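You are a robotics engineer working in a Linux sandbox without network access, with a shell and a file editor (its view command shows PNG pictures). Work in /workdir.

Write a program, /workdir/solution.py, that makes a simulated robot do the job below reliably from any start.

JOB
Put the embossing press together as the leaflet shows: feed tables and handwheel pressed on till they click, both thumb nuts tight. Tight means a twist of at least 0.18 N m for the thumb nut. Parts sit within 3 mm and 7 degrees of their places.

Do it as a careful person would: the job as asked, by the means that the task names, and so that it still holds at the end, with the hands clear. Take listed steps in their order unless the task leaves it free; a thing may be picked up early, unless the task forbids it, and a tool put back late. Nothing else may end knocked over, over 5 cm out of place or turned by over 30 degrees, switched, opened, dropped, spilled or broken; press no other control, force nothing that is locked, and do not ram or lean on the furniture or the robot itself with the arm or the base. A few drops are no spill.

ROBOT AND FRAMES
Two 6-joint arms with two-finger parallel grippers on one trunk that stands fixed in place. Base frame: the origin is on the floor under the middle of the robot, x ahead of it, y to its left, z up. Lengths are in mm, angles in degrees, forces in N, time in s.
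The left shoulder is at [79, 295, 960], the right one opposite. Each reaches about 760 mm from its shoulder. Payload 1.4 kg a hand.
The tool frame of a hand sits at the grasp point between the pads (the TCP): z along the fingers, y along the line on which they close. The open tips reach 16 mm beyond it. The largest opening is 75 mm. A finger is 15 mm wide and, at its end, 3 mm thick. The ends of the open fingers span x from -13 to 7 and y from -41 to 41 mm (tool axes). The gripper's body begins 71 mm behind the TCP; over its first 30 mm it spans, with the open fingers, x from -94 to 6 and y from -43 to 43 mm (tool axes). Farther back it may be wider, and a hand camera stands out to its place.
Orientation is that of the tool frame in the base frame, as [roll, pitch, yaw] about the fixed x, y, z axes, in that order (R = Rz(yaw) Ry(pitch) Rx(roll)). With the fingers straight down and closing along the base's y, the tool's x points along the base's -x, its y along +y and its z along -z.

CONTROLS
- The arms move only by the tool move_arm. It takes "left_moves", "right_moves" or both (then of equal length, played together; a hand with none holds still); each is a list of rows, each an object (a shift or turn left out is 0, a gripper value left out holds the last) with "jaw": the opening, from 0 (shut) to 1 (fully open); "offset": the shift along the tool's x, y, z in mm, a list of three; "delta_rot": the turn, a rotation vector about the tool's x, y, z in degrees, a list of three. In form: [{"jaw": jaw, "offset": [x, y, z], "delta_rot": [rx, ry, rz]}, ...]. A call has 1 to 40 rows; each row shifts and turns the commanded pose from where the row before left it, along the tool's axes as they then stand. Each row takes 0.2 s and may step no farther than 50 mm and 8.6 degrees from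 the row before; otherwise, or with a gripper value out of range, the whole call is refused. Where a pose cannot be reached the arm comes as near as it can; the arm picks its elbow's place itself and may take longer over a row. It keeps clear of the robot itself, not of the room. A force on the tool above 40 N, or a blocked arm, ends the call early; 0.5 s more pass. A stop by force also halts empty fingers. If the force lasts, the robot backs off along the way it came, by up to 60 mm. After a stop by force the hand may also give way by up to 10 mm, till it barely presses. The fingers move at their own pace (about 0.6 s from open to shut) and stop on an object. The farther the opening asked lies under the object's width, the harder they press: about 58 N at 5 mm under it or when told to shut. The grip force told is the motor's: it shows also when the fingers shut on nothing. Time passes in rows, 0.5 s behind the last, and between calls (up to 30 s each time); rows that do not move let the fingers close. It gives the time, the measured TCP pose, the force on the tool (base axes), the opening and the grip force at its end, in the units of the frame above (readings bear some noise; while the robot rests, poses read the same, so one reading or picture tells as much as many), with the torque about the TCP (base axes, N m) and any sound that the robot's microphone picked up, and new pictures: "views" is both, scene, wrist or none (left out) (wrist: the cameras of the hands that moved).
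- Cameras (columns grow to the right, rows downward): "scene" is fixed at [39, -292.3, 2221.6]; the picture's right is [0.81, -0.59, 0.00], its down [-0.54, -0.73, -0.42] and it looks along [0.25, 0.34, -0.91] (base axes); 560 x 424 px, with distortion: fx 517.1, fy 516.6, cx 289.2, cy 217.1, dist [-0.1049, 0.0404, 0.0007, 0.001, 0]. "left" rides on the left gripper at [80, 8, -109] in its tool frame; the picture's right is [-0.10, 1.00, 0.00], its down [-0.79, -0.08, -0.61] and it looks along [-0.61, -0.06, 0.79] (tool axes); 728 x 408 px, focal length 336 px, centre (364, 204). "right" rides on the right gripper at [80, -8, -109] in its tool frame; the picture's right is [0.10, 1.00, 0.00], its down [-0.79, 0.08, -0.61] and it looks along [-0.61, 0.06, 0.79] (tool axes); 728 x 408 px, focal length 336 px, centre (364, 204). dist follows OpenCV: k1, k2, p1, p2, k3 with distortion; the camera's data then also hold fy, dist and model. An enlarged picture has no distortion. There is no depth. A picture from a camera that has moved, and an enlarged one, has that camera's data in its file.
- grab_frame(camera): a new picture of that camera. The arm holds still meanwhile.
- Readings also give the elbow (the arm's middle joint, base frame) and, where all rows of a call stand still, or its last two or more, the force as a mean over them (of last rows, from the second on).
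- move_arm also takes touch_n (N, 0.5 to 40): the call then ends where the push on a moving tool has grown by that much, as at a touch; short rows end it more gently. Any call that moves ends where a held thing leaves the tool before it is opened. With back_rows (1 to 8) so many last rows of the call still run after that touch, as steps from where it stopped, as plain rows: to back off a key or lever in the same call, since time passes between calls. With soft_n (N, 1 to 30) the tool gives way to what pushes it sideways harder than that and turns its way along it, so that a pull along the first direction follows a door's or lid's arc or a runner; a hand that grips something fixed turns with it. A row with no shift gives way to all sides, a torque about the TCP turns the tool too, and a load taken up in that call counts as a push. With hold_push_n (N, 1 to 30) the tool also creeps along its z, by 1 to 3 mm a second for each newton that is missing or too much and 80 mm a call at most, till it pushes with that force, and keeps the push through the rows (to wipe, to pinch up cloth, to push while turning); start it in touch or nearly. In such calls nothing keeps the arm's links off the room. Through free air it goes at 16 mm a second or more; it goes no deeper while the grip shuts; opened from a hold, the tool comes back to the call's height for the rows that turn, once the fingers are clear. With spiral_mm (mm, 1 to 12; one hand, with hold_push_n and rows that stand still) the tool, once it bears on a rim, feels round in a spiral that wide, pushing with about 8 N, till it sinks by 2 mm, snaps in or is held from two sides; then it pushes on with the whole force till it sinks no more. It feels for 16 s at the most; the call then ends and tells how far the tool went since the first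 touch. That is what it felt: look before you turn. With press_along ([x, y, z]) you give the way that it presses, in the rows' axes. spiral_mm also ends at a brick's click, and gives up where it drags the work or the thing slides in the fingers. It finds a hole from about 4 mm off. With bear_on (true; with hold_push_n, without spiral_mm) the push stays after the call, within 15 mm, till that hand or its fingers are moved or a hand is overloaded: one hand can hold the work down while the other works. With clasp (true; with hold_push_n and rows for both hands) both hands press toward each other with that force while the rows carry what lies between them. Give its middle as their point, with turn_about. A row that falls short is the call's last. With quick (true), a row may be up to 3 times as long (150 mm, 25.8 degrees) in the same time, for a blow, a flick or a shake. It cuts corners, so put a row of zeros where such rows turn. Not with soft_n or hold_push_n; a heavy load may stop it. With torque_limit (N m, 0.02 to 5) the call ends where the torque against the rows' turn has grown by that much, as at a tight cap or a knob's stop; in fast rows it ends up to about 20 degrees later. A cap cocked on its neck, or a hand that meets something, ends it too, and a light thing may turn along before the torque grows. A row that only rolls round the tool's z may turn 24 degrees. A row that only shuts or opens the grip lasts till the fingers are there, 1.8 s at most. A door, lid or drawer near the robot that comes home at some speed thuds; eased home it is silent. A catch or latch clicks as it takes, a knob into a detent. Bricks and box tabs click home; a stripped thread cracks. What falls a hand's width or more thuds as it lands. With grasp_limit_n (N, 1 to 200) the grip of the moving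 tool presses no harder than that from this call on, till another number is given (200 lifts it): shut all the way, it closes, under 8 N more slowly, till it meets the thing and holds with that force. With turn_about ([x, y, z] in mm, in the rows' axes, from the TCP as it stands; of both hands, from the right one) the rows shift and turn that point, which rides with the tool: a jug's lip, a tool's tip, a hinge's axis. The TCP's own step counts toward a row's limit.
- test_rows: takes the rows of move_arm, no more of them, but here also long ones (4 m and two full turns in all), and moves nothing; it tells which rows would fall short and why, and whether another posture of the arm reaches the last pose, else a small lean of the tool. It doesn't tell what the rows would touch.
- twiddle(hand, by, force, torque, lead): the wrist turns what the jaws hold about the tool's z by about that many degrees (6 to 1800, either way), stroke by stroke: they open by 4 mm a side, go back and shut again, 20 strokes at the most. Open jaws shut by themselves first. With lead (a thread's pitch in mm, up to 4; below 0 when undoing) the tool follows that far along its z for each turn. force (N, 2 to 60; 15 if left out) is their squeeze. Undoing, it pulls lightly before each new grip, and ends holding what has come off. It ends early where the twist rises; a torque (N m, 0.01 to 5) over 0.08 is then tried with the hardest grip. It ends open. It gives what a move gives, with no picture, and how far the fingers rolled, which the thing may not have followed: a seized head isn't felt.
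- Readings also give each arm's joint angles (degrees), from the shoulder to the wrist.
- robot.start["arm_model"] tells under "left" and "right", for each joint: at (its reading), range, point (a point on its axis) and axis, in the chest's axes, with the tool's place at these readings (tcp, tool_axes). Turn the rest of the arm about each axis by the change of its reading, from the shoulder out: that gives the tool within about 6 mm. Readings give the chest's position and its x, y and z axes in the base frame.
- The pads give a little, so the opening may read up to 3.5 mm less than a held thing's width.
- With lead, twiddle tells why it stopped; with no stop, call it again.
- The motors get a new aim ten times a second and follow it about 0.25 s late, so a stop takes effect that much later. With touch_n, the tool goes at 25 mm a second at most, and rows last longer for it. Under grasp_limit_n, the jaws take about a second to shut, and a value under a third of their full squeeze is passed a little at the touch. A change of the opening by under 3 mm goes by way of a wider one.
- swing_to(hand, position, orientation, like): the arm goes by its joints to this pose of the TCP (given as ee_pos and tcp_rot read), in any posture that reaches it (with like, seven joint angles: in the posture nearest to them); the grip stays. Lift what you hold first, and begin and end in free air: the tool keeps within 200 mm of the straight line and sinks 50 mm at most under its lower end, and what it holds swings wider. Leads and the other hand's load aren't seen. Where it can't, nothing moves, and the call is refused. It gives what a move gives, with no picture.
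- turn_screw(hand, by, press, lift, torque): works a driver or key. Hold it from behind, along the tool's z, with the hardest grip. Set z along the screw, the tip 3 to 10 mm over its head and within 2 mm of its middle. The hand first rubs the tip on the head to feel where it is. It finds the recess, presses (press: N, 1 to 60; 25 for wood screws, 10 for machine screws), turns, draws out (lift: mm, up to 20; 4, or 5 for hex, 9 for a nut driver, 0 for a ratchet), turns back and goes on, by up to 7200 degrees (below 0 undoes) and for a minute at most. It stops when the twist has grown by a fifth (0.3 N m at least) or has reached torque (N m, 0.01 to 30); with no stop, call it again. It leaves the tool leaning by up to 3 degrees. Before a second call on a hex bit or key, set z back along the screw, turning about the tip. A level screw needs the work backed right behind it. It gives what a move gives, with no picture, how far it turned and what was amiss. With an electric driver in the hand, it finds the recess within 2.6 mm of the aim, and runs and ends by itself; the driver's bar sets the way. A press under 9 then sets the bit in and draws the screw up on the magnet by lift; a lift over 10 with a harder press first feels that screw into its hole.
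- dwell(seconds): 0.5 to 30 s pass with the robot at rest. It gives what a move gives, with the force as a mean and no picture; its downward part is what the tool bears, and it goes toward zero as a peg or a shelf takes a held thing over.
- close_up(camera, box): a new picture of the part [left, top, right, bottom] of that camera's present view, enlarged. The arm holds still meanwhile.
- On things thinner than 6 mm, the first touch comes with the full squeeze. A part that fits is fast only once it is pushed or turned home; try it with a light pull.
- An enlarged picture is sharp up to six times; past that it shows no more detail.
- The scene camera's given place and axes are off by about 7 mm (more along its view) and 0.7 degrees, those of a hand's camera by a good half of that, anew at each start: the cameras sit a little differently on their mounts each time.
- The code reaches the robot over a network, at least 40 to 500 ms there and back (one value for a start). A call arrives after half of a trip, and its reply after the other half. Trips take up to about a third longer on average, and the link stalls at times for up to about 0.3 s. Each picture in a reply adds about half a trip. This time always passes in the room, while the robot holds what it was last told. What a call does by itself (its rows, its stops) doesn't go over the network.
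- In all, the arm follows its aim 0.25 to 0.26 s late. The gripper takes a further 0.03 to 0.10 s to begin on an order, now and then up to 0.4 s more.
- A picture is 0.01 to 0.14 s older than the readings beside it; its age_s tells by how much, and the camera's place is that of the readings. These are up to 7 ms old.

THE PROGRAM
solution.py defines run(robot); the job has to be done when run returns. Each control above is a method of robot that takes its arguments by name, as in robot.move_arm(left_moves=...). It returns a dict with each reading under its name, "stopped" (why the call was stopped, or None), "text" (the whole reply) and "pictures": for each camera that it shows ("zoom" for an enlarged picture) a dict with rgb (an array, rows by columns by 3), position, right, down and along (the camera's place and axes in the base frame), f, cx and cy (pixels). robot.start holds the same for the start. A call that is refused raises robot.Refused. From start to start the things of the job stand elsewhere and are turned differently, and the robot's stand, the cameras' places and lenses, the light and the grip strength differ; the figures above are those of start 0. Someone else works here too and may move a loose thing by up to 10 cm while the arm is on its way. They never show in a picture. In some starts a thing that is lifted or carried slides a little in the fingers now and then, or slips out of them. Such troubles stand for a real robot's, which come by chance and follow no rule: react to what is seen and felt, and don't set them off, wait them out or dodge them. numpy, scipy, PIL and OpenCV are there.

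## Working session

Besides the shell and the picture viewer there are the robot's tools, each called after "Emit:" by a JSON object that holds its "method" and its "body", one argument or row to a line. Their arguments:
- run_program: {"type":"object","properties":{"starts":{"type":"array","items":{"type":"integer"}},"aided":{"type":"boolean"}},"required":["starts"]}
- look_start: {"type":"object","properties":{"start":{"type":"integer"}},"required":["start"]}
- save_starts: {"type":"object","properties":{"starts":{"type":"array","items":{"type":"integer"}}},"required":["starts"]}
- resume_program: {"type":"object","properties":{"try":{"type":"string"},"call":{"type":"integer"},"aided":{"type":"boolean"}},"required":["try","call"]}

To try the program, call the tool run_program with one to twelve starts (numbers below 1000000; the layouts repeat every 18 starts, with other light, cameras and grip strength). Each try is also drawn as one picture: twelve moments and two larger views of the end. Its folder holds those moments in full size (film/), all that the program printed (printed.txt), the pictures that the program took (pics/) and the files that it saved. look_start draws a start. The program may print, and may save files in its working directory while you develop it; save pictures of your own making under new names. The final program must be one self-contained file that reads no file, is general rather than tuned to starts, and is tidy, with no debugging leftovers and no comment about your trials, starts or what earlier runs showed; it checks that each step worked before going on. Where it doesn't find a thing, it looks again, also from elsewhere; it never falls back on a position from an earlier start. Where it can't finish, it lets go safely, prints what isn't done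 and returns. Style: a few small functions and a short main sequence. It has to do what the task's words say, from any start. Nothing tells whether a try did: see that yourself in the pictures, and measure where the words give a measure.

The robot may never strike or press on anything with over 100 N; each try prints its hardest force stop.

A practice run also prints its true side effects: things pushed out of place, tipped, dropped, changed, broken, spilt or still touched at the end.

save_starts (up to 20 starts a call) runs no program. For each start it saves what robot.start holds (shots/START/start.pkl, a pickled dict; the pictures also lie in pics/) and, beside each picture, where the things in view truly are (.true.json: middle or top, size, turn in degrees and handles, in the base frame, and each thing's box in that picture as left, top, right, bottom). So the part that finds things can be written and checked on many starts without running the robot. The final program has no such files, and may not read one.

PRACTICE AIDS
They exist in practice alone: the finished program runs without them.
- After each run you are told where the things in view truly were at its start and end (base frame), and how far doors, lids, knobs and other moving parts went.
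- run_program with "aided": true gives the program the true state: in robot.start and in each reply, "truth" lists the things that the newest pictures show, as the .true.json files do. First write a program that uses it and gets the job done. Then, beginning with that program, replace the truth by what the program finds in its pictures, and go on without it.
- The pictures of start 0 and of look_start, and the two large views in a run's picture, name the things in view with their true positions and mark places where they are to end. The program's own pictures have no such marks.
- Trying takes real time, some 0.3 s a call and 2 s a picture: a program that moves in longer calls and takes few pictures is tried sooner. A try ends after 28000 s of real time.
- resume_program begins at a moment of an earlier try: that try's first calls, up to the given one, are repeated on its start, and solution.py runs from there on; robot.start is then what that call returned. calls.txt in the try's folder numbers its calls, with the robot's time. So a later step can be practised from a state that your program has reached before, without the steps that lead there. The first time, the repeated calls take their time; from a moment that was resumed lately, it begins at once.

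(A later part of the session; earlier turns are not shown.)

```bash
cd /workdir && cat src/60_* src/70_*
```

```text
# ---------------------------------------------------------------- what is where

KIT = {"bridge": 1, "wheel": 1, "brass": 1, "table": 2, "steel": 1, "nut": 2, "block": 2}
CRADLED = ("bridge", "wheel", "brass", "steel")
WORKPLACE = np.array([440, 0, BOARD_HEIGHT])    # in front of the robot
STATIONS = [(0, -10, 150, 0), (1, -10, -210, 0), (1, 20, -120, 70), (0, 20, 120, -70), (1, -60, -30, 0), (0, -60, 0, 0),
            (1, 20, -280, -60), (0, 0, 220, 50), (1, 60, -200, 100), (0, 60, 0, -100)]   # hand, x and y on the board, yaw


class Scene:
    """The hands, and all that they have found."""

    def __init__(self, robot):
        self.hands = [Hand(robot, side) for side in ("left", "right")]
        self.board, self.frame, self.press = Part("board", None), Part("frame", None), SHAPES["frame"]
        self.loose, self.seated, self.rests, self.sightings = [], [], [], []

    def things(self, but=None):
        """The (shape, pose) of all that stands on the table."""
        parts = [part for part in (self.frame, *self.loose) if part is not but and part.grip is None and part.T is not None]
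        seated = [(part.shape, self.frame.T @ part.seat) for part in self.seated if but is not self.frame]
        return [(part.shape, part.T) for part in parts] + seated

    def obstacles(self, but=None):
        return [(SHAPES[name], self.board.T) for name in ("bench", "board", "leaflet")] + self.things(but)

    def missing(self, kind):
        return KIT[kind] - sum(part.kind == kind for part in self.loose + self.seated)

    def seat(self, part, seat):
        part.seat = seat
        self.loose.remove(part)
        self.seated.append(part)
        self.press = joined([(self.frame.shape, np.eye(4))] + [(part.shape, part.seat) for part in self.seated])

    def make_way_for(self, hand):
        self.hands[hand is self.hands[0]].park()

    def visit(self, hand, target, yaw=0, distance=400):
        """Bring a hand's camera to bear on a place; tells whether it could."""
        T = hand.viewpoint(np.array(target, float), yaw, distance)
        if T is not None:
            self.make_way_for(hand)
            hand.travel(T)
        return T is not None

    def survey(self):
        """Find the board and the frame, learn from them how far the arms misread, and find the parts."""
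        front = sum(self.calibrate(hand) for hand in self.hands)
        if self.frame.T is None or not front:
            raise Trouble("the press frame was not found")
        if front < 0:
            self.frame.T = self.frame.T @ turn("z", 180)
        self.search()
        self.rests += [(part.shape, part.T) for part in self.loose if part.kind in CRADLED]

    def calibrate(self, hand):
        """Look at the board and the frame from several sides. Gives the evidence for the frame's front."""
        for x, y, yaw in ((0, 60, 0), (60, -60, 0), (-60, 120, -40), (0, 0, 40)):
            middle = WORKPLACE if self.board.T is None else self.board.T[:3, 3]
            if self.visit(hand, middle + [x, y * hand.sign, 0], yaw * hand.sign, 450):
                found = spot_board(hand.look())
                if found.score > 0.4 and found.count > 190:
                    self.learn(hand, self.board, found)
                    if self.frame.T is not None or self.find_press(hand):
                        break
        evidence = 0
        for yaw in (-10, -95) if self.frame.T is not None else ():
            if self.visit(hand, self.frame.T[:3, 3] + 30 * UP, yaw * hand.sign, 290):
                view, found = self.sight_press(hand, 30)
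                if found.score > LOOKS["frame"].sure:
                    evidence += lettering(view, found.T)
                    self.learn(hand, self.frame, found)
        return evidence

    def learn(self, hand, landmark, found):
        """Add a sighting, and adjust the joints' biases and the landmarks to all sightings."""
        spread = np.linalg.inv(found.weight / 12 + np.eye(6) * 1e-4) + np.diag(np.repeat([1.5, np.radians(0.4)], 3) ** 2)
        self.sightings.append((hand, hand.q, landmark, inv(hand.pose) @ found.T, np.linalg.cholesky(np.linalg.inv(spread)).T))
        if landmark.T is None:
            landmark.T = found.T
        marks = [mark for mark in (self.board, self.frame) if mark.T is not None]

        def unpack(x):
            x = x.reshape(-1, 6)
            return dict(zip(self.hands, x)), {mark: nudge(mark.T, step) for mark, step in zip(marks, x[2:])}

        def misfit(x):
            bias, at = unpack(x)
            errors = [root @ gap(tool_pose(q + bias[arm], arm.shoulder) @ seen, at[mark]) for arm, q, mark, seen, root in self.sightings]
            level = [(at[mark][2] - [0, 0, 1, BOARD_HEIGHT]) / [tilt, tilt, 1, 2] for mark, tilt in zip(marks, (0.001, 0.03))]
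            return np.concatenate(errors + level + [bias[arm] / [1, 1, 1, 3, 3, 3] for arm in self.hands])

        start = np.concatenate([arm.bias for arm in self.hands] + [np.zeros(6)] * len(marks))
        bias, at = unpack(least_squares(misfit, start, x_scale="jac", max_nfev=12).x)
        for arm in self.hands:
            arm.bias = bias[arm]
        for mark in marks:
            mark.T = at[mark]

    def sight_press(self, hand, reach, focus=None):
        """A picture of the press, and its fit near where it is expected."""
        view = hand.look(apply(self.frame.T, self.press.corners if focus is None else focus), 10 + reach)
        hiding = [(part.shape, hand.pose @ part.grip) for part in self.loose if part is hand.held]
        return view, locate(view, self.press, self.frame.T, reach, hiding)

    def find_press(self, hand):
        """Search the hand's view for the press; tells whether it is there."""
        for place in blobs(hand.look(), "frame", self.board.T, (), 2):
            view = hand.look(place + box(-90, 90, -90, 90, -25, 70), 0)
            found = recognise(view, "frame", self.press, place, self.board.T, ())
            if found.score > LOOKS["frame"].sure:
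                flipped = self.frame.T is not None and found.T[:3, 0] @ self.frame.T[:3, 0] < 0
                self.frame.T = found.T @ turn("z", 180 * flipped)
                return True
        return False

    def search(self, near=None):
        """Look from one place after another until no part is missing."""
        stations = [(self.hands[k], apply(self.board.T, (x, y, 0)), yaw) for k, x, y, yaw in STATIONS]
        if near is not None:
            stations.insert(0, (self.hands[int(near[1] < 0)], [*near[:2], BOARD_HEIGHT], 0))
        for hand, target, yaw in stations:
            if any(map(self.missing, KIT)) and self.visit(hand, target, yaw):
                wide = hand.look()
                for kind in KIT:
                    self.collect(hand, wide, kind)
                self.rests += [(SHAPES["rest"], shift(*place[:2], BOARD_HEIGHT))
                               for place in blobs(wide, "rest", self.board.T, self.things() + self.rests, 4)]

    def collect(self, hand, wide, kind):
        """Take a close look at each patch of a missing part's colour."""
        shape, grey = SHAPES[kind], board_colour(wide, self.board.T)
        for place in blobs(wide, kind, self.board.T, self.things(), 8):
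            if not self.missing(kind):
                return
            view = hand.look(place + box(-1, 1, -1, 1, -0.3, 0.3) * (shape.radius + 8), 5)
            found = recognise(view, kind, shape, place, self.board.T, self.things())
            if (convincing(view, kind, found, grey) and abs(apply(found.T, shape.corners)[:, 2].min() - BOARD_HEIGHT) < 26
                    and clearance(shape, found.T, self.things(), 1) > -2):
                self.loose.append(Part(kind, found.T))


# ---------------------------------------------------------------- picking and placing

def plan_seating(scene, part, seats, limit):
    """The cheapest move of a part straight into one of these seats."""
    kind, frame = KINDS[part.kind], scene.frame.T
    way, goals = frame[:3, :3] @ kind.way, np.array([frame @ seat @ stance for seat in seats for stance in kind.stances])
    lifts = [way * height for height in (kind.release, kind.release + 12, kind.entry + 14)]
    move = plan_move(scene.hands, part, working_grasps(part.kind), goals, 0, lifts, scene.obstacles(part), limit, kind.roll)
    move.seat = move.hand and inv(frame) @ move.goal
    return move


def free_spots(scene, part, count=6):
    """Bare places on the board, some way apart, those easiest to reach first."""
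    spots = apply(scene.board.T, list(product(range(-80, 81, 20), range(-240, 241, 20), [0])))
    taken = np.vstack([apply(T, shape.points[::3]) for shape, T in scene.things(part) + scene.rests])
    room = np.linalg.norm(spots[:, None, :2] - taken[:, :2], axis=2).min(1) - part.shape.radius
    room = np.minimum(room, np.linalg.norm(spots - scene.frame.T[:3, 3], axis=1) - 85 - part.shape.radius)
    cost = (45 - room).clip(min=0) * 6 + np.linalg.norm(spots[:, :2] - [340, 0], axis=1)
    chosen = []
    for k in np.argsort(cost):
        if room[k] > 10 and len(chosen) < count and all(np.linalg.norm(spots[k] - spot) > 50 for spot in chosen):
            chosen.append(spots[k])
    return chosen


def layings(scene, part, rests):
    """Poses in which a part may be laid on the board."""
    yaw = np.degrees(np.arctan2(scene.frame.T[1, 0], scene.frame.T[0, 0]))
    return [moved(lying(part.shape, turn("z", yaw + aside) @ rest, 0), spot)
            for spot, aside, rest in product(free_spots(scene, part), (0, 60, -60), rests)]


def plan_staging(scene, part, seats):
    """The cheapest move of a part to a bare place from which it can go in, or failing that onto another side."""
    kind, goals, prices, start = KINDS[part.kind], [], [], part.T
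    tips = [LEVEL] + [turn(axis, degrees) for axis in "xy" for degrees in (14, -14) if start[2, 2] < 0.5]
    for part.T in layings(scene, part, [LEVEL]):
        onward = plan_seating(scene, part, seats, 18).cost
        for tip, stance in product(tips, kind.stances) if onward < np.inf else ():
            goals.append(moved(lying(part.shape, pose(R=part.T[:3, :3]) @ tip @ stance, 0), [*part.T[:2, 3], scene.board.T[2, 3]]))
            prices.append(onward + 3 * (tip is not LEVEL))
    part.T = start
    if start[2, 2] < -0.5:
        sides = layings(scene, part, [turn(axis, degrees) for axis in "xy" for degrees in (100, -100)])
        goals, prices = goals + sides, prices + [40] * len(sides)
    if not goals:
        return Move()
    return plan_move(scene.hands, part, grasps(part.kind), np.array(goals), np.array(prices), [0 * UP, 30 * UP], scene.obstacles(part))


def choose(scene, kind, seats):
    """The next move for a part of this kind: straight in if that is comfortable, else by way of the board."""
    parts = [part for part in scene.loose if part.kind == kind]
    for plan in (lambda part: plan_seating(scene, part, seats, 13), lambda part: plan_staging(scene, part, seats),
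                 lambda part: plan_seating(scene, part, seats, np.inf)):
        move = min(map(plan, parts), key=lambda move: move.cost, default=Move())
        if move.hand:
            return move
    raise Trouble(f"no {kind} can be reached" if parts else f"no {kind} was found")


def pick(scene, move):
    """Look at a part from close by, take it and make sure that it is held."""
    hand, part, grasp = move.hand, move.part, move.grasp
    across = (move.start @ grasp.take)[:3, 1]
    way = unit(UP - across * across[2])
    scene.make_way_for(hand)
    hand.descend(moved(move.start @ grasp.take, way * HOVER), grasp.opening)
    view = hand.look(apply(move.start, part.shape.corners), 35)
    found = locate(view, part.shape, move.start, 18, scene.things(part), (10, 10, 8, 5, 5, 8))
    if found.score < LOOKS[part.kind].sure:
        raise Lost(part, f"the {part.kind} is not where it was")
    part.T = found.T
    distance, degrees = apart(found.T, move.start)
    if distance > 15 or degrees > 14:
        raise Trouble(f"the {part.kind} lies otherwise than it seemed")
    hand.land(part.T @ grasp.take, 2, way, up=10, side=1, tolerance=2)
    hand.jaws(0)
    if not -3.5 < hand.width - grasp.width < 2:
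        hand.jaws(grasp.opening)
        raise Lost(part, f"the fingers missed the {part.kind}")
    part.grip, hand.held = inv(grasp.T), part
    part.grip[[0, 2], 3] = (inv(hand.pose) @ part.T)[[0, 2], 3]
    return way


def lift(hand, way):
    hand.glide([moved(hand.pose, way * 24)], 6)
    hand.rise()


def let_go(hand, opening):
    """Hand the weight over, open, and draw the fingers out straight."""
    part, hand.held = hand.held, None
    part.T, part.grip, here = hand.pose @ part.grip, None, hand.pose
    hand.glide([here] * 3)
    hand.jaws(opening)
    hand.glide([moved(here, UP * 30)], 4)


def put_down(hand, goal):
    """Set the held part on the board."""
    tool = goal @ inv(hand.held.grip)
    hand.descend(moved(tool, UP * 8))
    hand.glide([moved(tool, -UP * 3)], 2)
    part = hand.held
    let_go(hand, min(75, hand.width + 14))
    part.T = goal


def frame_discomfort(T):
    """How awkward it is for the arms to work on a frame that stands so. Best the stub points ahead and to the right."""
    skew = (np.degrees(np.arctan2(T[1, 0], T[0, 0])) + 150) % 180 - 90
    return (max(0, T[0, 3] - 400) / 45) ** 2 + ((T[1, 3] - 15) / 70) ** 2 + (max(0, abs(skew) - 15) / 15) ** 2 + (T[1, 0] > 0)


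def plan_carry(scene):
    """The move and the path that bring the frame to a handier place, if there is one."""
    frame, others = scene.frame, scene.things(scene.frame) + scene.rests
    goals = [scene.board.T @ shift(x, y, 0.8) @ turn("z", yaw)
             for x, y, yaw in product(range(-70, 71, 14), range(-168, 169, 14), (-90, -75, -60, -45, 105, 120, 135))]
    costs = [frame_discomfort(T) + np.dot(apart(T, frame.T), (0.004, 0.008)) for T in goals]
    choice = frame_discomfort(frame.T) - 1.5, None, None
    for k in np.argsort(costs):
        if costs[k] >= choice[0]:
            break
        room = clearance(frame.shape, goals[k], others, 45)
        cost = costs[k] + ((45 - room) / 16) ** 2
        if room > 8 and cost < choice[0] - 0.2:
            move = plan_move(scene.hands, frame, working_grasps("frame"), goals[k][None], 0, [0 * UP, 30 * UP], scene.obstacles(frame))
            for height in (8, 25, 42, 60) if move.hand else ():
                path = [moved(T, UP * height) for T in [frame.T, *between(frame.T, goals[k], 10, 6)]]
                if (move.hand.margin(np.array(path) @ move.grasp.T).min() > 3
                        and all(clearance(frame.shape, T, others, 6) >= 6 for T in path[1:])):
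                    choice = cost, move, path
                    break
    return choice[1:]


def position_frame(scene):
    """Stand the frame where both arms reach all its seats."""
    move, path = plan_carry(scene)
    if move:
        hand = move.hand
        pick(scene, move)
        tools = [T @ inv(scene.frame.grip) for T in path]
        hand.glide([hand.pose, hand.pose, moved(hand.pose, path[0][:3, 3] - move.start[:3, 3])], rest=1)
        hand.glide([*tools[1:], moved(move.goal @ inv(scene.frame.grip), -2 * UP)], 7, 4)
        let_go(hand, move.grasp.width + KINDS["frame"].slack)
        scene.frame.T = move.goal
        refind_press(scene, hand)


def refind_press(scene, hand):
    """Look for the press where it was, and then all over the board."""
    for arm, yaw, distance in ((hand, 0, 290), *product(scene.hands, (-10, -70), [400])):
        if scene.visit(arm, scene.frame.T[:3, 3] + 30 * UP, yaw * arm.sign, distance):
            found = scene.sight_press(arm, 25)[1]
            if found.score > LOOKS["frame"].sure:
                scene.frame.T = found.T
                return
            if scene.find_press(arm):
                return
    raise Trouble("the press was not found")
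```

```bash
cd /workdir && cat src/80_* src/90_* dev/dbg.py dev/e4.py dev/x.sh dev/build.sh
```

```text
# ---------------------------------------------------------------- putting parts in

TIGHT = 0.42        # N m as read at the wrist, whose own friction is up to 0.1
LIGHT_GRIP = 8      # N: enough to run a nut down, too little to strip it
ASIDE = [(0, 0), (1.2, 0), (-1.2, 0), (0, 1.2), (0, -1.2), (2.4, 0), (-2.4, 0), (0, 0)]


class Fitting:
    """A held part on its way into its seat."""

    def __init__(self, scene, move):
        self.scene, self.hand, self.part, self.grasp, self.seat = scene, move.hand, move.part, move.grasp, move.seat
        self.kind = KINDS[self.part.kind]

    @property
    def way(self):
        return self.scene.frame.T[:3, :3] @ self.kind.way

    def place(self, height):
        """The part's pose at a height over its seat."""
        return moved(self.scene.frame.T @ self.seat, self.way * height)

    def tool(self, height):
        return self.place(height) @ inv(self.part.grip)

    def height(self, T=None):
        """How far a pose, or else the held part, is from the seat along the way in."""
        return gap(self.hand.pose @ self.part.grip if T is None else T, self.place(0))[:3] @ self.way

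    def gauge(self, reach=5):
        """Measure in one picture how the part sits in the fingers and where the press stands."""
        scene, hand, shape = self.scene, self.hand, self.part.shape
        press, held, axes = [(scene.press, scene.frame.T)], hand.pose @ self.part.grip, hand.pose[:3, :3]
        view = hand.look(np.vstack([apply(held, shape.corners), apply(scene.frame.T, box(-60, 60, -50, 50, 12, 70))]), reach)
        starts = [(0, 0, 0), (2.5, 2, 0), (-2.5, -2, 0), (2, -2.5, 0), (-2, 2.5, 0)] + [(0, 0, 7), (0, 0, -7)] * (reach > 8)
        found = best(fit(view, shape, nudge(held, np.r_[axes @ (x, 0, z), axes[:, 1] * np.radians(tilt)]), (3, 1, 3, 1.5, 6, 2.5),
                         axes, press, (8, 4, 2, 1.2), expected=held) for x, z, tilt in starts)
        frame = locate(view, scene.press, scene.frame.T, reach, [(shape, found.T)])
        if found.score < 0.4 or frame.score < 0.4:
            raise Trouble(f"the {self.part.kind} can't be made out over the press")
        self.part.grip, scene.frame.T = inv(hand.pose) @ found.T, frame.T

    def approach(self):
        """Bring the part to just short of the press."""
        near = self.kind.entry + 13
        self.hand.descend(moved(self.tool(near), UP * 25 * (1 - self.way[2])))
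        self.gauge(18)
        if self.hand.margin(self.tool(self.kind.release)) < 1:
            raise Trouble(f"the {self.part.kind} has shifted in the fingers")

    def hover(self, goal):
        """Come to a pose that depends on the measurements, until these agree."""
        for _ in range(3):
            self.hand.land(goal(), 3, self.way, up=6)
            self.gauge()
            miss = gap(goal(), self.hand.pose)[:3]
            if np.linalg.norm(miss - self.way * (miss @ self.way)) < 1:
                return

    def peck(self, asides=ASIDE):
        """Lower the part lightly, a little to one side each time that it meets the rim. Yields each time that it is in."""
        for ahead, across in asides:
            y = self.hand.pose[:3, 1]
            aside = ahead * np.cross(self.way, y) + across * y
            self.hover(lambda: moved(self.tool(self.kind.entry + 2.5), aside))
            self.hand.glide([moved(self.tool(self.kind.sunk - 3), aside)], 2, push=-1.5 * self.way)
            if self.height() < self.kind.sunk:
                yield
        raise Trouble(f"the {self.part.kind} does not go in")

    def dip(self):
        """Lead a roller in with its near end low, so that its collars find their way between the uprights."""
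        def dipped(height, back, degrees=6):
            T = self.place(height)
            near = T[:3, 0] * np.sign(T[:3, 0] @ self.hand.pose[:3, 0])
            end = T[:3, 3] + 43 * near
            return pose(end - back * near) @ spin(np.cross(UP, near) * np.radians(degrees)) @ pose(-end) @ self.tool(height)

        entry = self.kind.entry
        for _ in range(3):
            self.hover(lambda: dipped(entry + 2, 3))
            self.hand.glide([dipped(entry - 8, 3), dipped(entry - 9, -2.5)], 2)
            self.hand.glide([dipped(entry - 20, -2, 4), self.tool(self.kind.release + 1)], 4)
            self.gauge()
            if self.height() < self.kind.release + 6 and apart(self.hand.pose, self.tool(0))[1] < 4:
                return
            self.hand.glide([moved(self.hand.pose, UP * (entry + 6 - self.height()))], 4)
        raise Trouble(f"the {self.part.kind} roller does not go in")

    def clicked(self):
        return self.hand.heard.rfind("snap") > self.hand.heard.rfind("pop")

    def press(self, forces):
        """Push harder and harder until it clicks."""
        here = self.hand.pose
        for force in forces:
            if not self.clicked():
                self.hand.glide([here] * 3, push=-force * self.way, rest=1)

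    def release(self):
        let_go(self.hand, min(75, self.grasp.width + self.kind.slack))

    def sight(self, expected, doubt=(2, 2, 3, 2, 2, 2), reach=5, focus=None):
        """Look at the press and at the part that has been let go in it."""
        scene, before = self.scene, self.scene.frame.T
        view, frame = scene.sight_press(self.hand, reach, focus)
        if frame.score > 0.4:
            scene.frame.T = frame.T
        T = scene.frame.T @ inv(before) @ expected
        return best(fit(view, self.part.shape, moved(T, self.way * up) @ stance, doubt, screens=[(scene.press, scene.frame.T)])
                    for up, stance in product((0, 3), [turn("z", a) for a in (0, 10, 20)] if self.part.kind == "nut" else [LEVEL]))

    def confirm(self):
        """See that the part sits in its place."""
        found = self.sight(self.place(0), (2, 2, 3, 2, 2, 10 if self.part.kind == "nut" else 2))
        if found.score < 0.35:
            raise Lost(self.part, f"the {self.part.kind} is not in the press")
        self.part.T = found.T
        if apart(found.T, self.place(0))[0] > 3:
            raise Trouble(f"the {self.part.kind} does not sit right")
        self.scene.seat(self.part, self.seat)


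def fit_table(job):
    """Lower it into its pocket, and click it home from above with the fingertips."""
    next(job.peck())
    top = moved(job.tool(0), UP * 20.2)
    job.release()
    for _ in range(2):
        if not job.clicked():
            job.hand.jaws(6)
            job.hand.land(moved(top, UP * 4), 2, tolerance=1.5)
            job.hand.glide([top], 2)
            job.press((3, 6, 9, 13, 18))
            job.hand.glide([moved(top, UP * 20)], 4)
    job.hand.jaws(job.grasp.opening)
    job.part.T = job.place(1)
    if not job.clicked():
        raise Trouble("the feed table does not click")


def fit_roller(job):
    job.dip()
    job.release()


def fit_loosely(job):
    """A bearing block or the bridge."""
    next(job.peck())
    job.hand.glide([job.tool(job.kind.release)], 4)
    job.release()


def fit_wheel(job):
    """Slide it onto the stub and push until it clicks."""
    for _ in job.peck():
        job.hand.glide([job.tool(0)], 2)
        job.press((3, 6, 9, 13, 18))
        if job.clicked():
            return job.release()


class Wrench:
    """A hand that turns a nut on its stud, stroke by stroke."""

    def __init__(self, job):
        self.job, self.hand, self.height = job, job.hand, job.height()

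    def stroke(self, grip):
        """The longest reachable run of tool poses round the stud, clockwise."""
        tools = np.array([self.job.place(self.height) @ turn("z", -yaw) @ grip for yaw in np.arange(0, 720, 7.5)])
        reachable = np.r_[False, self.hand.margin(tools) > 6, False]
        runs = np.flatnonzero(np.diff(reachable)).reshape(-1, 2)
        return list(tools[slice(*runs[np.diff(runs).argmax()])])

    def rest_of(self, stroke):
        """The poses of a stroke that lie ahead of the hand."""
        return [T for T in stroke if self.hand.solve(T)[5] > self.hand.q[5] + 2]

    def start(self):
        """Turn the nut that is still held, and pull lightly to see whether the thread has taken it."""
        job, hand = self.job, self.hand
        hand.glide(self.rest_of(self.stroke(inv(job.part.grip))), 20, 8, push=-1.5 * UP, rest=1)
        here = hand.pose
        hand.glide([moved(here, 4 * UP)], 2, push=1.5 * UP, rest=1)
        if hand.pose[2, 3] - here[2, 3] > 2.5:
            hand.glide([moved(here, 8 * UP)])
            hand.glide([moved(T, 8 * UP) for T in self.stroke(inv(job.part.grip))[:1:-1]], 20, 8)
            return False
        hand.glide([here] * 2)
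        hand.held = job.part.grip = None
        return True

    def wind_back(self):
        """Open, go back to the start of a stroke and look how high the nut stands; tells how far it has sunk."""
        job, hand, grip = self.job, self.hand, turn("y", -15) @ DOWN @ shift(z=-10)
        hand.jaws(job.grasp.width + job.kind.slack)
        stroke = self.stroke(grip)
        hand.glide([T for T in stroke[::-1] if hand.solve(T)[5] < hand.q[5]] or stroke[:1], 20, 8)
        hand.trim += 0.5 * (hand.solve(stroke[0]) - hand.q)
        found = job.sight(job.place(self.height), (0.5, 0.5, 3, 2, 2, 10), 8, apply(job.seat, box(-35, 35, -35, 35, -40, 15)))
        if found.score < 0.4:
            raise Lost(job.part, "the thumb nut is off its stud")
        before, self.height, job.part.T = self.height, job.height(found.T), found.T
        self.turn = self.stroke(grip)
        hand.glide(self.turn[:1] * 2)
        return before - self.height

    def run_down(self):
        self.hand.jaws(0, LIGHT_GRIP)
        self.hand.glide(self.turn[1:], 20, 8, push=-UP, rest=1)

    def tighten(self):
        """Turn slowly with the full grip; tells whether the twist came up."""
        hand, stud = self.hand, self.job.place(0)
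        hand.jaws(0)
        for _ in range(60):
            degrees = np.clip((TIGHT + 0.05 - hand.torque[2]) / np.radians(STIFFNESS[5] / 1000), 0.7, 2.5)
            hand.follow([stud @ turn("z", -degrees) @ inv(stud) @ hand.aim], rest=1)
            if hand.torque[2] > TIGHT:
                hand.glide([hand.pose] * 2)
                return True
        return False


def fit_nut(job):
    """Start it on its thread, run it down with a light grip, and tighten it by measure."""
    wrench = next(wrench for wrench in (Wrench(job) for _ in job.peck()) if wrench.start())
    for _ in range(22):
        sunk = wrench.wind_back()
        if sunk > 0.3 or wrench.height > 2:
            wrench.run_down()
        elif wrench.tighten():
            job.hand.jaws(job.grasp.width + job.kind.slack)
            return job.hand.glide([moved(job.hand.pose, 30 * UP)], 4)
    raise Trouble("the thumb nut does not get tight")


# ---------------------------------------------------------------- the job

def both(seat):
    return [seat, turn("z", 180) @ seat]


STEPS = [("table", "feed tables", fit_table, both(shift(0, 37.1, 27.5))),
         ("steel", "steel roller", fit_roller, [shift(z=30.2)]),
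         ("block", "bearing blocks", fit_loosely, both(shift(50, 0, 44.7))),
         ("brass", "brass roller", fit_roller, [shift(z=59.2)]),
         ("bridge", "bridge bar", fit_loosely, [shift(z=77.2)]),
         ("nut", "thumb nuts", fit_nut, both(shift(50, 13.5, 95.2))),
         ("wheel", "handwheel", fit_wheel, [shift(75, 0, 30.2)])]


def free_hands(scene):
    """Lay down whatever is still held, and lift the hands clear."""
    for hand in scene.hands:
        part = hand.held
        if part and hand.width < min(KINDS[part.kind].widths.values()) - 6:
            hand.held = part.grip = None
            scene.loose.remove(part)
        elif part is scene.frame:
            let_go(hand, 32)
        elif part:
            hand.glide([moved(hand.pose, 12 * (scene.frame.T[:3, :3] @ KINDS[part.kind].way))])
            goals = np.array([T @ stance for T in layings(scene, part, [LEVEL]) for stance in KINDS[part.kind].stances])
            tools = goals @ inv(part.grip)
            _, k = roomiest(hand, tools, strain(hand, tools, [0 * UP, 30 * UP]), np.inf, [0 * UP], (round(hand.width) + 14,), scene.obstacles())
            put_down(hand, goals[k])
        hand.rise()


def recover(scene, trouble):
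    """Get back to a state that is known."""
    print("Trouble:", trouble)
    hand = min(scene.hands, key=lambda hand: hand.parked)
    where = hand.pose[:3, 3]
    if isinstance(trouble, Lost) and trouble.part in scene.loose:
        scene.loose.remove(trouble.part)
    free_hands(scene)
    refind_press(scene, hand)
    scene.search(where)


def install(scene, kind, procedure, seats):
    """One move: a part of this kind goes into a free seat, or to where it can be taken better."""
    move = choose(scene, kind, seats)
    lift(move.hand, pick(scene, move))
    if move.seat is None:
        return put_down(move.hand, move.goal)
    move.hand.heard = ""
    job = Fitting(scene, move)
    job.approach()
    procedure(job)
    job.confirm()


def persist(scene, action, done, tries=10):
    """Repeat an action until it has done its work, with a recovery after each trouble."""
    for _ in range(tries):
        if done():
            return
        try:
            action()
        except Trouble as trouble:
            recover(scene, trouble)
    if not done():
        raise Trouble("too many tries")


def run(robot):
    scene, todo = Scene(robot), list(STEPS)

    def free(seats):
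        return [seat for seat in seats if all(apart(seat, part.seat)[0] > 5 for part in scene.seated)]

    try:
        scene.survey()
        for kind, _, procedure, seats in STEPS:
            if kind in ("table", "steel"):
                persist(scene, lambda: position_frame(scene), lambda: plan_carry(scene)[0] is None, 3)
            persist(scene, lambda: install(scene, kind, procedure, free(seats)), lambda: not free(seats))
            todo.pop(0)
        print("The press is put together.")
    except Trouble as trouble:
        print(f"Not done: {', '.join(step[1] for step in todo)} ({trouble}).")
        free_hands(scene)
    for hand in scene.hands:
        hand.park()


import pickle, time, os, traceback
np.set_printoptions(precision=1, suppress=True, linewidth=190)
LOG = open("log.txt", "w")
START = int(os.getcwd().split("start")[-1]) if "start" in os.getcwd() else 0
NOW, TRUTH, COUNT, CALLS, SC = [0.0], {}, [0], [0], []
NAMES = {'press frame': 'frame', 'steel roller': 'steel', 'brass roller': 'brass', 'bearing block': 'block', 'bridge bar': 'bridge', 'feed table': 'table', 'thumb nut': 'nut', 'handwheel': 'wheel', 'grey kit board': 'board'}
def log(*a): print(f"{NOW[0]:6.0f} #{CALLS[0]}", *[round(float(x), 2) if isinstance(x, (float, np.floating)) else x for x in a], file=LOG, flush=True)
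def six(g): return np.r_[g[:3], np.degrees(g[3:])]
def ypr(T): return np.r_[T[:3, 3], np.degrees(np.arctan2(T[1, 0], T[0, 0])), np.degrees(np.arccos(np.clip(T[2, 2], -1, 1)))]
def true(kind, T):
    c = apply(T, SHAPES[kind].corners); c = (c.min(0) + c.max(0)) / 2
    L = TRUTH.get(kind)
    if not L: return ""
    t = min(L, key=lambda t: np.linalg.norm(c - t["centre"]))
    return f"true{t['centre']} y{t['yaw']} t{t['tilt']} err{c - t['centre']}"
def rel(kind, T, F):
    """measured minus true, of a part relative to the frame, in the frame's axes"""
    if not TRUTH.get(kind) or not TRUTH.get("frame"): return ""
    mid = lambda k, T: (apply(T, SHAPES[k].corners).min(0) + apply(T, SHAPES[k].corners).max(0)) / 2
    c, f = mid(kind, T), mid("frame", F); tf = TRUTH["frame"][0]
    t = min(TRUTH[kind], key=lambda t: np.linalg.norm(c - f - np.array(t["centre"]) + tf["centre"]))
    yaw = np.degrees(np.arctan2(F[1, 0], F[0, 0])); yaw += (tf["yaw"] - yaw + 90) % 180 - 90
    return f"relerr{(c - f) @ F[:3, :3] - (np.array(t['centre']) - tf['centre']) @ turn('z', yaw)[:3, :3]}"
def draw(view, items, tag, **extra):
    im = view.rgb[:, :, ::-1].copy()
    for i, (shape, T) in enumerate(items):
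        for u in view.edges(shape, T, [x for j, x in enumerate(items) if j != i])[1]:
            cv2.circle(im, (int(round(u[0] * 8)), int(round(u[1] * 8))), 4, [(0, 0, 255), (0, 255, 0), (0, 255, 255)][i % 3], -1, cv2.LINE_AA, 3)
    COUNT[0] += 1
    name = f"o{COUNT[0]:03d}_{tag}"
    cv2.imwrite(name + ".jpg", im[::-1, ::-1], [1, 90])
    sc = SC[0]
    pickle.dump(dict(png=cv2.imencode(".png", view.rgb)[1], f=view.f, cx=view.centre[0] + .5, cy=view.centre[1] + .5, eye=view.eye, tool=view.screens[0][1], width=view.width,
                     items=[T for _, T in items], board=sc.board.T, frame=sc.frame.T, loose=[(p.kind, p.T, p.grip) for p in sc.loose], seated=[(p.kind, p.seat) for p in sc.seated],
                     truth=dict(TRUTH), **extra), open(name + ".pkl", "wb"))
    return name
class Proxy:
    def __init__(self, robot): self.r, self.start, self.Refused = robot, robot.start, robot.Refused; self.take(robot.start)
    def take(self, reply):
        NOW[0] = reply.get("t", NOW[0]); new = {}
        for t in reply.get("truth") or []:
            if t["name"] in NAMES: new.setdefault(NAMES[t["name"]], []).append(t)
        TRUTH.update(new)
        for line in reply["text"].splitlines():
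            if line.startswith("heard") or "out of reach" in line: log("   !!", line[:150])
        if reply.get("stopped"): log("   !! stopped", reply["stopped"])
        return reply
    def __getattr__(self, name):
        def call(**k):
            CALLS[0] += 1
            try: return self.take(getattr(self.r, name)(**k))
            except self.Refused as e: log("   !! refused", name, e); raise
        return call
def wrap(owner, name):
    def deco(f):
        old = owner[name] if isinstance(owner, dict) else getattr(owner, name)
        new = lambda *a, **k: f(old, *a, **k)
        owner.__setitem__(name, new) if isinstance(owner, dict) else setattr(owner, name, new)
    return deco
G = globals(); LAST = [None]
def kind_of(shape): return next((k for k, s in SHAPES.items() if s is shape), "frame")
@wrap(Scene, "__init__")
def _(old, self, robot): SC.append(self); old(self, Proxy(robot))
@wrap(Hand, "look")
def _(old, self, points=None, *a):
    v = LAST[0] = old(self, points, *a); v.width = self.width
    if points is None: log("look", self.side, draw(v, SC[0].things(), "wide"), self.q)
    return v
@wrap(G, "spot_board")
def _(old, view):
    f = old(view); log("board", f.score, f.count, ypr(f.T), true("board", f.T)); return f
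@wrap(G, "recognise")
def _(old, view, name, shape, place, board, known):
    t = time.process_time(); f = old(view, name, shape, place, board, known)
    log("recognise", name, place, "->", f.score, f.count, ypr(f.T), true(name, f.T), draw(view, [(shape, f.T)], "r_" + name, place=place, score=f.score), f"{time.process_time() - t:.1f}s"); return f
@wrap(G, "convincing")
def _(old, *a):
    r = old(*a)
    if a[2].score > 0.4: log("   plausible", bool(r))
    return r
@wrap(G, "locate")
def _(old, view, shape, T, reach, screens=(), *a):
    t = time.process_time(); f = old(view, shape, T, reach, screens, *a); k = kind_of(shape)
    log("locate", k, reach, f.score, f.count, "moved", six(gap(f.T, T)), true(k, f.T), draw(view, [(shape, f.T), *(screens if k == "frame" else [])], "l_" + k, start=T, reach=reach), f"{time.process_time() - t:.1f}s"); return f
@wrap(G, "lettering")
def _(old, *a):
    r = old(*a); log("   lettering", r); return r
@wrap(Scene, "learn")
def _(old, self, hand, *a):
    old(self, hand, *a); log("   learn", hand.side, hand.bias, "board", ypr(self.board.T), "frame", self.frame.T is not None and ypr(self.frame.T))
@wrap(Scene, "search")
def _(old, self, *a):
    old(self, *a)
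    for p in self.loose: log("   have", p.kind, ypr(p.T))
    log("   frame", ypr(self.frame.T), "rests", [T[:2, 3] for _, T in self.rests], "missing", [k for k in KIT if self.missing(k)])
def show(m): return f"{m.part.kind} {m.hand.side} cost {m.cost:.1f} w{m.grasp.width} tilt{m.grasp.tilt} skew{m.grasp.skew} from {ypr(m.start)} to {ypr(m.goal)} {'SEAT' if m.seat is not None else 'STAGE'}"
@wrap(G, "pick")
def _(old, scene, move):
    log("PICK", show(move)); r = old(scene, move); h = move.hand
    log("   held width", h.width, "grip", six(gap(h.held.grip, inv(move.grasp.T))), "q", h.q); return r
@wrap(G, "plan_carry")
def _(old, scene):
    t = time.process_time(); r = old(scene); log("plan_carry", ypr(scene.frame.T), r[0] and show(r[0]), f"{time.process_time() - t:.1f}s"); return r
@wrap(G, "recover")
def _(old, scene, trouble):
    log("TROUBLE", trouble, "|", " < ".join(f.name for f in traceback.extract_tb(trouble.__traceback__)[::-1] if f.name not in ("<lambda>", "_"))); old(scene, trouble)
@wrap(Fitting, "gauge")
def _(old, self, *a):
    g = self.part.grip
    try: old(self, *a)
    finally:
        T = self.hand.pose @ self.part.grip; F = self.scene.frame.T
        log("  gauge", self.part.kind, "grip moved", six(gap(self.part.grip, g)), "in seat axes", six(gap(inv(F) @ T, self.seat)), rel(self.part.kind, T, F), "w", self.hand.width)
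@wrap(Fitting, "height")
def _(old, self, *a):
    r = old(self, *a); log("    height", r); return r
@wrap(Fitting, "sight")
def _(old, self, *a):
    f = old(self, *a); F = self.scene.frame.T
    log("  sight", self.part.kind, f.score, f.count, "in seat axes", six(gap(inv(F) @ f.T, self.seat)), rel(self.part.kind, f.T, F), draw(LAST[0], [(self.part.shape, f.T)], "s_" + self.part.kind)); return f
@wrap(Scene, "seat")
def _(old, self, part, seat): old(self, part, seat); log("SEATED", part.kind)
@wrap(Hand, "land")
def _(old, self, T, *a, **k):
    try: old(self, T, *a, **k)
    finally: log("    land", self.side, six(gap(T, self.pose)))
@wrap(Hand, "follow")
def _(old, self, aims=(), opening=None, rest=0, **k):
    r = old(self, aims, opening, rest, **k)
    if VERBOSE[0]: log("      f", len(aims), opening, "tq", np.round(self.torque, 2).tolist(), "z", self.pose[2, 3], "roll", self.q[5], "lag", six(gap(self.aim, self.read)), "w", self.width)
    return r
VERBOSE = [False]

@wrap(G, "position_frame")
def _(old, scene):
    m, path = plan_carry(scene); log("carry height", path[0][2, 3] - scene.frame.T[2, 3]); old(scene)
@wrap(Hand, "glide")
def _(old, self, goals, step=3, swing=3, push=(0, 0, 0), **k):
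    r = old(self, goals, step, swing, push, **k)
    if self.held is SC[0].frame:
        log("      carry miss", six(gap(goals[-1], self.pose)), "lead", joints(self.aim, self.shoulder) - self.q, "give", self.give(self.q), "q", self.q, "w", self.width)
        if len(goals) == 3 and goals[-1][2, 3] > goals[0][2, 3] + 2:
            T = self.pose @ self.held.grip; v = self.look(apply(T, self.held.shape.corners), 20); f = locate(v, SC[0].press, T, 12, (), (6, 6, 6, 6, 6, 3))
            log("      hangs", ypr(f.T), "lowest", apply(f.T, self.held.shape.corners)[:, 2].min())
    return r
@wrap(G, "fit_nut")
def _(old, job):
    VERBOSE[0] = True
    try: old(job)
    finally: VERBOSE[0] = False
STEPS[5] = ("nut", "thumb nuts", fit_nut, STEPS[5][3])
@wrap(G, "run")
def _(old, robot):
    try: old(robot)
    except Exception: log(traceback.format_exc()); print("crash")
#!/bin/bash
# solution.py = whole program + logging + experiment files
cd /workdir; cat src/[0-9]*.py > dev/lib.py; cat dev/lib.py dev/dbg.py "$@" > solution.py; python3 -m py_compile solution.py
#!/bin/bash
# dev/lib.py = library only; solution.py = library + given experiment (or the real main)
cd /workdir; cat src/[0-8]*.py > dev/lib.py; cat dev/lib.py ${1:-src/90_main.py} > solution.py
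```

```bash
cd /workdir && grep -v "recognise\|plausible\|learn\|lettering" runs/016_start5/log.txt | cut -c1-260 | tail -110
```

```text
   250 #146 locate frame 5 0.75 727 moved [-0.9 -1.1 -0.3 -0.3  0.2  0.2] true[407.0, 69.0, 814.0] y80.0 t0 err[ 4.9 11.3  1. ] o049_l_frame 0.2s
   250 #146   gauge steel grip moved [-0.1  0.1  0.1 -0.  -0.  -0.1] in seat axes [-2.6  1.2 61.6  0.   5.9 -0. ] relerr[ 0.4  1.7 -0.1] w 27.4
   256 #149     land left [-1.4 -0.2  0.9 -0.1  0.3 -0. ]
   256 #150 locate frame 5 0.74 727 moved [ 0.7  0.2  0.3  0.1 -0.2 -0.1] true[407.0, 69.0, 814.0] y80.0 t0 err[ 5.6 11.5  1.3] o050_l_frame 0.2s
   256 #150   gauge steel grip moved [ 0.1 -0.  -0.  -0.   0.1 -0. ] in seat axes [-2.4 -1.  60.3 -0.1  5.8  0.2] relerr[0.1 1.6 0.6] w 27.4
   262 #153 locate frame 5 0.69 664 moved [-1.   0.8  0.3  0.1 -0.   0.1] true[407.0, 69.0, 814.0] y80.0 t0 err[ 4.6 12.4  1.6] o051_l_frame 0.2s
   262 #153   gauge steel grip moved [-0.1 -0.   0.1 -0.1 -0.1 -0. ] in seat axes [-0.3 -0.4 22.5  0.3  0.1 -0. ] relerr[ 0.3  1.9 -0.2] w 27.4
   262 #153     height 22.46
   268 #157 locate frame 5 0.67 1318 moved [ 0.7 -0.1 -0.2 -0.   0.1 -0.1] true[407.0, 69.0, 814.0] y80.0 t0 err[ 5.3 12.2  1.4] o052_l_frame 0.2s
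   268 #157   sight steel 0.75 248 in seat axes [ 0.6  0.4  2.2 -0.2 -1.1 -0.1] relerr[1.5 1.6 0.5] o053_s_steel
   268 #157 SEATED steel
   268 #157 PICK block right cost 3.3 w21.4 tilt-10 skew0 from [ 285.5 -155.1  769.   -71.    32.5] to [405.7  31.9 812.4 -97.    0.8] SEAT
   285 #164     land right [ 0.2  1.2  1.1  0.1 -0.3 -0.1]
   285 #165 locate block 18 0.52 250 moved [-2.3  4.3 -5.4  3.2  0.9  0.8] true[269.0, -161.0, 769.0] y-74.0 t0 err[14.1 10.2 -5.4] o054_l_block 0.3s
   290 #167     land right [ 1.9  1.3 -5.9  0.2 -0.4  0. ]
   292 #168    held width 20.4 grip [-4.7  0.   3.4  0.   0.   0. ] q [27.4 45.3 98.8 62.6 -4.1  6.6]
   302 #173     land right [-1.1  0.1 -2.5 -0.4  0.4  0. ]
   302 #174 locate frame 18 0.61 1027 moved [ 3.   1.6  0.1 -0.3  0.7  0. ] true[407.0, 69.0, 814.0] y80.0 t0 err[ 8.3 13.9  1.7] o055_l_frame 0.5s
   302 #174   gauge block grip moved [-1.8  0.  -0.5  0.2  2.6 -0.8] in seat axes [-2.6  1.1 57.9  1.6 -0.6  0.7] relerr[-0.1 -5.9 -3.7] w 20.4
   308 #177     land right [ 1.1  0.2  1.3  0.1 -0.2 -0.1]
   308 #178 locate frame 5 0.6 920 moved [-0.   0.4  0.3  0.1  0.  -0. ] true[407.0, 69.0, 814.0] y80.0 t0 err[ 8.3 14.3  2.1] o056_l_frame 0.2s
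   308 #178   gauge block grip moved [-0.5 -0.  -0.1  0.  -1.7  0. ] in seat axes [-0.7  0.6 43.2 -1.6  0.2  0.1] relerr[-0.2 -6.9 -3.4] w 20.4
   314 #181     land right [-0.7 -0.3 -1.  -0.1 -0.  -0. ]
   314 #182 locate frame 5 0.61 918 moved [-0.1  0.2 -0.1  0.  -0.  -0. ] true[407.0, 69.0, 814.0] y80.0 t0 err[ 8.2 14.5  1.9] o057_l_frame 0.3s
   314 #182   gauge block grip moved [ 0.3  0.   0.  -0.  -1.2 -0.1] in seat axes [ 0.3 -0.5 45.6 -1.1 -0.   0.1] relerr[ 0.5 -6.  -4. ] w 20.4
   316 #183     height 33.37
   324 #188 locate frame 5 0.58 1163 moved [-0.4  1.1  0.3  0.1 -0.1  0.1] true[407.0, 69.0, 814.0] y80.0 t0 err[ 7.8 15.6  2.2] o058_l_frame 0.3s
   324 #188   sight block 0.43 89 in seat axes [ 0.8  0.1 -0.8  0.2  0.1  0.7] relerr[  1.5  -3.2 -38.3] o059_s_block
   324 #188 SEATED block
   324 #188 TROUBLE no block can be reached | choose < install < persist
   342 #192 locate frame 25 0.63 1487 moved [ 0.   2.1  0.   0.3 -0.   0.3] true[407.0, 69.0, 814.0] y80.0 t0 err[ 7.8 17.7  2.3] o060_l_frame 0.5s
   342 #192    have bridge [ 483.2 -102.2  784.7   88.4    5.8]
   342 #192    have brass [464.  263.  781.5  94.8   1.8]
   342 #192    have nut [278.1 -24.4 764.3  15.4   1. ]
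   342 #192    have wheel [ 567.8 -156.   799.7   96.5    4.9]
   342 #192    have nut [362.1 -74.2 766.    5.4   2.1]
   342 #192    have block [424.6 -19.1 761.8  13.2   1.2]
   342 #192    frame [414.8  86.6 768.   83.4   0.1] rests [array([ 483.2, -102.2]), array([464., 263.]), array([400.8, 259.7]), array([ 567.8, -156. ])] missing []
   342 #192 TROUBLE no block can be reached | choose < install < persist
   358 #195 locate frame 25 0.62 1478 moved [ 0.3  0.3  0.  -0.  -0.   0. ] true[407.0, 69.0, 814.0] y80.0 t0 err[ 8.  18.   2.3] o061_l_frame 0.7s
   358 #195    have bridge [ 483.2 -102.2  784.7   88.4    5.8]
   358 #195    have brass [464.  263.  781.5  94.8   1.8]
   358 #195    have nut [278.1 -24.4 764.3  15.4   1. ]
   358 #195    have wheel [ 567.8 -156.   799.7   96.5    4.9]
   358 #195    have nut [362.1 -74.2 766.    5.4   2.1]
   358 #195    have block [424.6 -19.1 761.8  13.2   1.2]
   358 #195    frame [415.   86.9 768.   83.4   0.2] rests [array([ 483.2, -102.2]), array([464., 263.]), array([400.8, 259.7]), array([ 567.8, -156. ])] missing []
   358 #195 TROUBLE no block can be reached | choose < install < persist
   378 #198 locate frame 25 0.62 1471 moved [-0.1 -0.3 -0.1 -0.  -0.   0. ] true[407.0, 69.0, 814.0] y80.0 t0 err[ 7.9 17.7  2.2] o062_l_frame 0.7s
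   378 #198    have bridge [ 483.2 -102.2  784.7   88.4    5.8]
   378 #198    have brass [464.  263.  781.5  94.8   1.8]
   378 #198    have nut [278.1 -24.4 764.3  15.4   1. ]
   378 #198    have wheel [ 567.8 -156.   799.7   96.5    4.9]
   378 #198    have nut [362.1 -74.2 766.    5.4   2.1]
   378 #198    have block [424.6 -19.1 761.8  13.2   1.2]
   378 #198    frame [414.9  86.6 767.9  83.4   0.2] rests [array([ 483.2, -102.2]), array([464., 263.]), array([400.8, 259.7]), array([ 567.8, -156. ])] missing []
   378 #198 TROUBLE no block can be reached | choose < install < persist
   397 #201 locate frame 25 0.62 1456 moved [ 0.5 -0.4  0.4 -0.  -0.  -0.1] true[407.0, 69.0, 814.0] y80.0 t0 err[ 8.5 17.3  2.6] o063_l_frame 0.7s
   397 #201    have bridge [ 483.2 -102.2  784.7   88.4    5.8]
   397 #201    have brass [464.  263.  781.5  94.8   1.8]
   397 #201    have nut [278.1 -24.4 764.3  15.4   1. ]
   397 #201    have wheel [ 567.8 -156.   799.7   96.5    4.9]
   397 #201    have nut [362.1 -74.2 766.    5.4   2.1]
   397 #201    have block [424.6 -19.1 761.8  13.2   1.2]
   397 #201    frame [415.5  86.2 768.3  83.4   0.3] rests [array([ 483.2, -102.2]), array([464., 263.]), array([400.8, 259.7]), array([ 567.8, -156. ])] missing []
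   397 #201 TROUBLE no block can be reached | choose < install < persist
   416 #204 locate frame 25 0.63 1451 moved [ 0.5 -0.3  0.  -0.  -0.  -0.1] true[407.0, 69.0, 814.0] y80.0 t0 err[ 9.  17.   2.6] o064_l_frame 0.6s
   416 #204    have bridge [ 483.2 -102.2  784.7   88.4    5.8]
   416 #204    have brass [464.  263.  781.5  94.8   1.8]
   416 #204    have nut [278.1 -24.4 764.3  15.4   1. ]
   416 #204    have wheel [ 567.8 -156.   799.7   96.5    4.9]
   416 #204    have nut [362.1 -74.2 766.    5.4   2.1]
   416 #204    have block [424.6 -19.1 761.8  13.2   1.2]
   416 #204    frame [416.   85.9 768.3  83.3   0.3] rests [array([ 483.2, -102.2]), array([464., 263.]), array([400.8, 259.7]), array([ 567.8, -156. ])] missing []
   416 #204 TROUBLE no block can be reached | choose < install < persist
   433 #207 locate frame 25 0.63 1367 moved [ 0.  -0.2 -0.2 -0.  -0.  -0. ] true[407.0, 69.0, 814.0] y80.0 t0 err[ 9.  16.8  2.3] o065_l_frame 0.6s
   433 #207    have bridge [ 483.2 -102.2  784.7   88.4    5.8]
   433 #207    have brass [464.  263.  781.5  94.8   1.8]
   433 #207    have nut [278.1 -24.4 764.3  15.4   1. ]
   433 #207    have wheel [ 567.8 -156.   799.7   96.5    4.9]
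   433 #207    have nut [362.1 -74.2 766.    5.4   2.1]
   433 #207    have block [424.6 -19.1 761.8  13.2   1.2]
   433 #207    frame [416.   85.7 768.1  83.3   0.3] rests [array([ 483.2, -102.2]), array([464., 263.]), array([400.8, 259.7]), array([ 567.8, -156. ])] missing []
   433 #207 TROUBLE no block can be reached | choose < install < persist
   450 #210 locate frame 25 0.63 1362 moved [ 0.2 -0.1 -0.1  0.   0.   0.1] true[407.0, 69.0, 814.0] y80.0 t0 err[ 9.2 16.6  2.3] o066_l_frame 0.5s
   450 #210    have bridge [ 483.2 -102.2  784.7   88.4    5.8]
   450 #210    have brass [464.  263.  781.5  94.8   1.8]
   450 #210    have nut [278.1 -24.4 764.3  15.4   1. ]
   450 #210    have wheel [ 567.8 -156.   799.7   96.5    4.9]
   450 #210    have nut [362.1 -74.2 766.    5.4   2.1]
   450 #210    have block [424.6 -19.1 761.8  13.2   1.2]
   450 #210    frame [416.2  85.6 768.   83.3   0.3] rests [array([ 483.2, -102.2]), array([464., 263.]), array([400.8, 259.7]), array([ 567.8, -156. ])] missing []
   450 #210 TROUBLE no block can be reached | choose < install < persist
   467 #213 locate frame 25 0.63 1369 moved [-0.2 -0.2 -0.2 -0.   0.  -0. ] true[407.0, 69.0, 814.0] y80.0 t0 err[ 9.  16.5  2.1] o067_l_frame 0.6s
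   467 #213    have bridge [ 483.2 -102.2  784.7   88.4    5.8]
   467 #213    have brass [464.  263.  781.5  94.8   1.8]
   467 #213    have nut [278.1 -24.4 764.3  15.4   1. ]
   467 #213    have wheel [ 567.8 -156.   799.7   96.5    4.9]
   467 #213    have nut [362.1 -74.2 766.    5.4   2.1]
   467 #213    have block [424.6 -19.1 761.8  13.2   1.2]
   467 #213    frame [416.   85.4 767.8  83.3   0.3] rests [array([ 483.2, -102.2]), array([464., 263.]), array([400.8, 259.7]), array([ 567.8, -156. ])] missing []
   467 #213 TROUBLE no block can be reached | choose < install < persist
   483 #216 locate frame 25 0.63 1367 moved [ 0.2  0.1  0.   0.1 -0.  -0. ] true[407.0, 69.0, 814.0] y80.0 t0 err[ 9.1 16.6  2.1] o068_l_frame 0.5s
   483 #216    have bridge [ 483.2 -102.2  784.7   88.4    5.8]
   483 #216    have brass [464.  263.  781.5  94.8   1.8]
   483 #216    have nut [278.1 -24.4 764.3  15.4   1. ]
   483 #216    have wheel [ 567.8 -156.   799.7   96.5    4.9]
   483 #216    have nut [362.1 -74.2 766.    5.4   2.1]
   483 #216    have block [424.6 -19.1 761.8  13.2   1.2]
   483 #216    frame [416.2  85.6 767.8  83.3   0.2] rests [array([ 483.2, -102.2]), array([464., 263.]), array([400.8, 259.7]), array([ 567.8, -156. ])] missing []
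```

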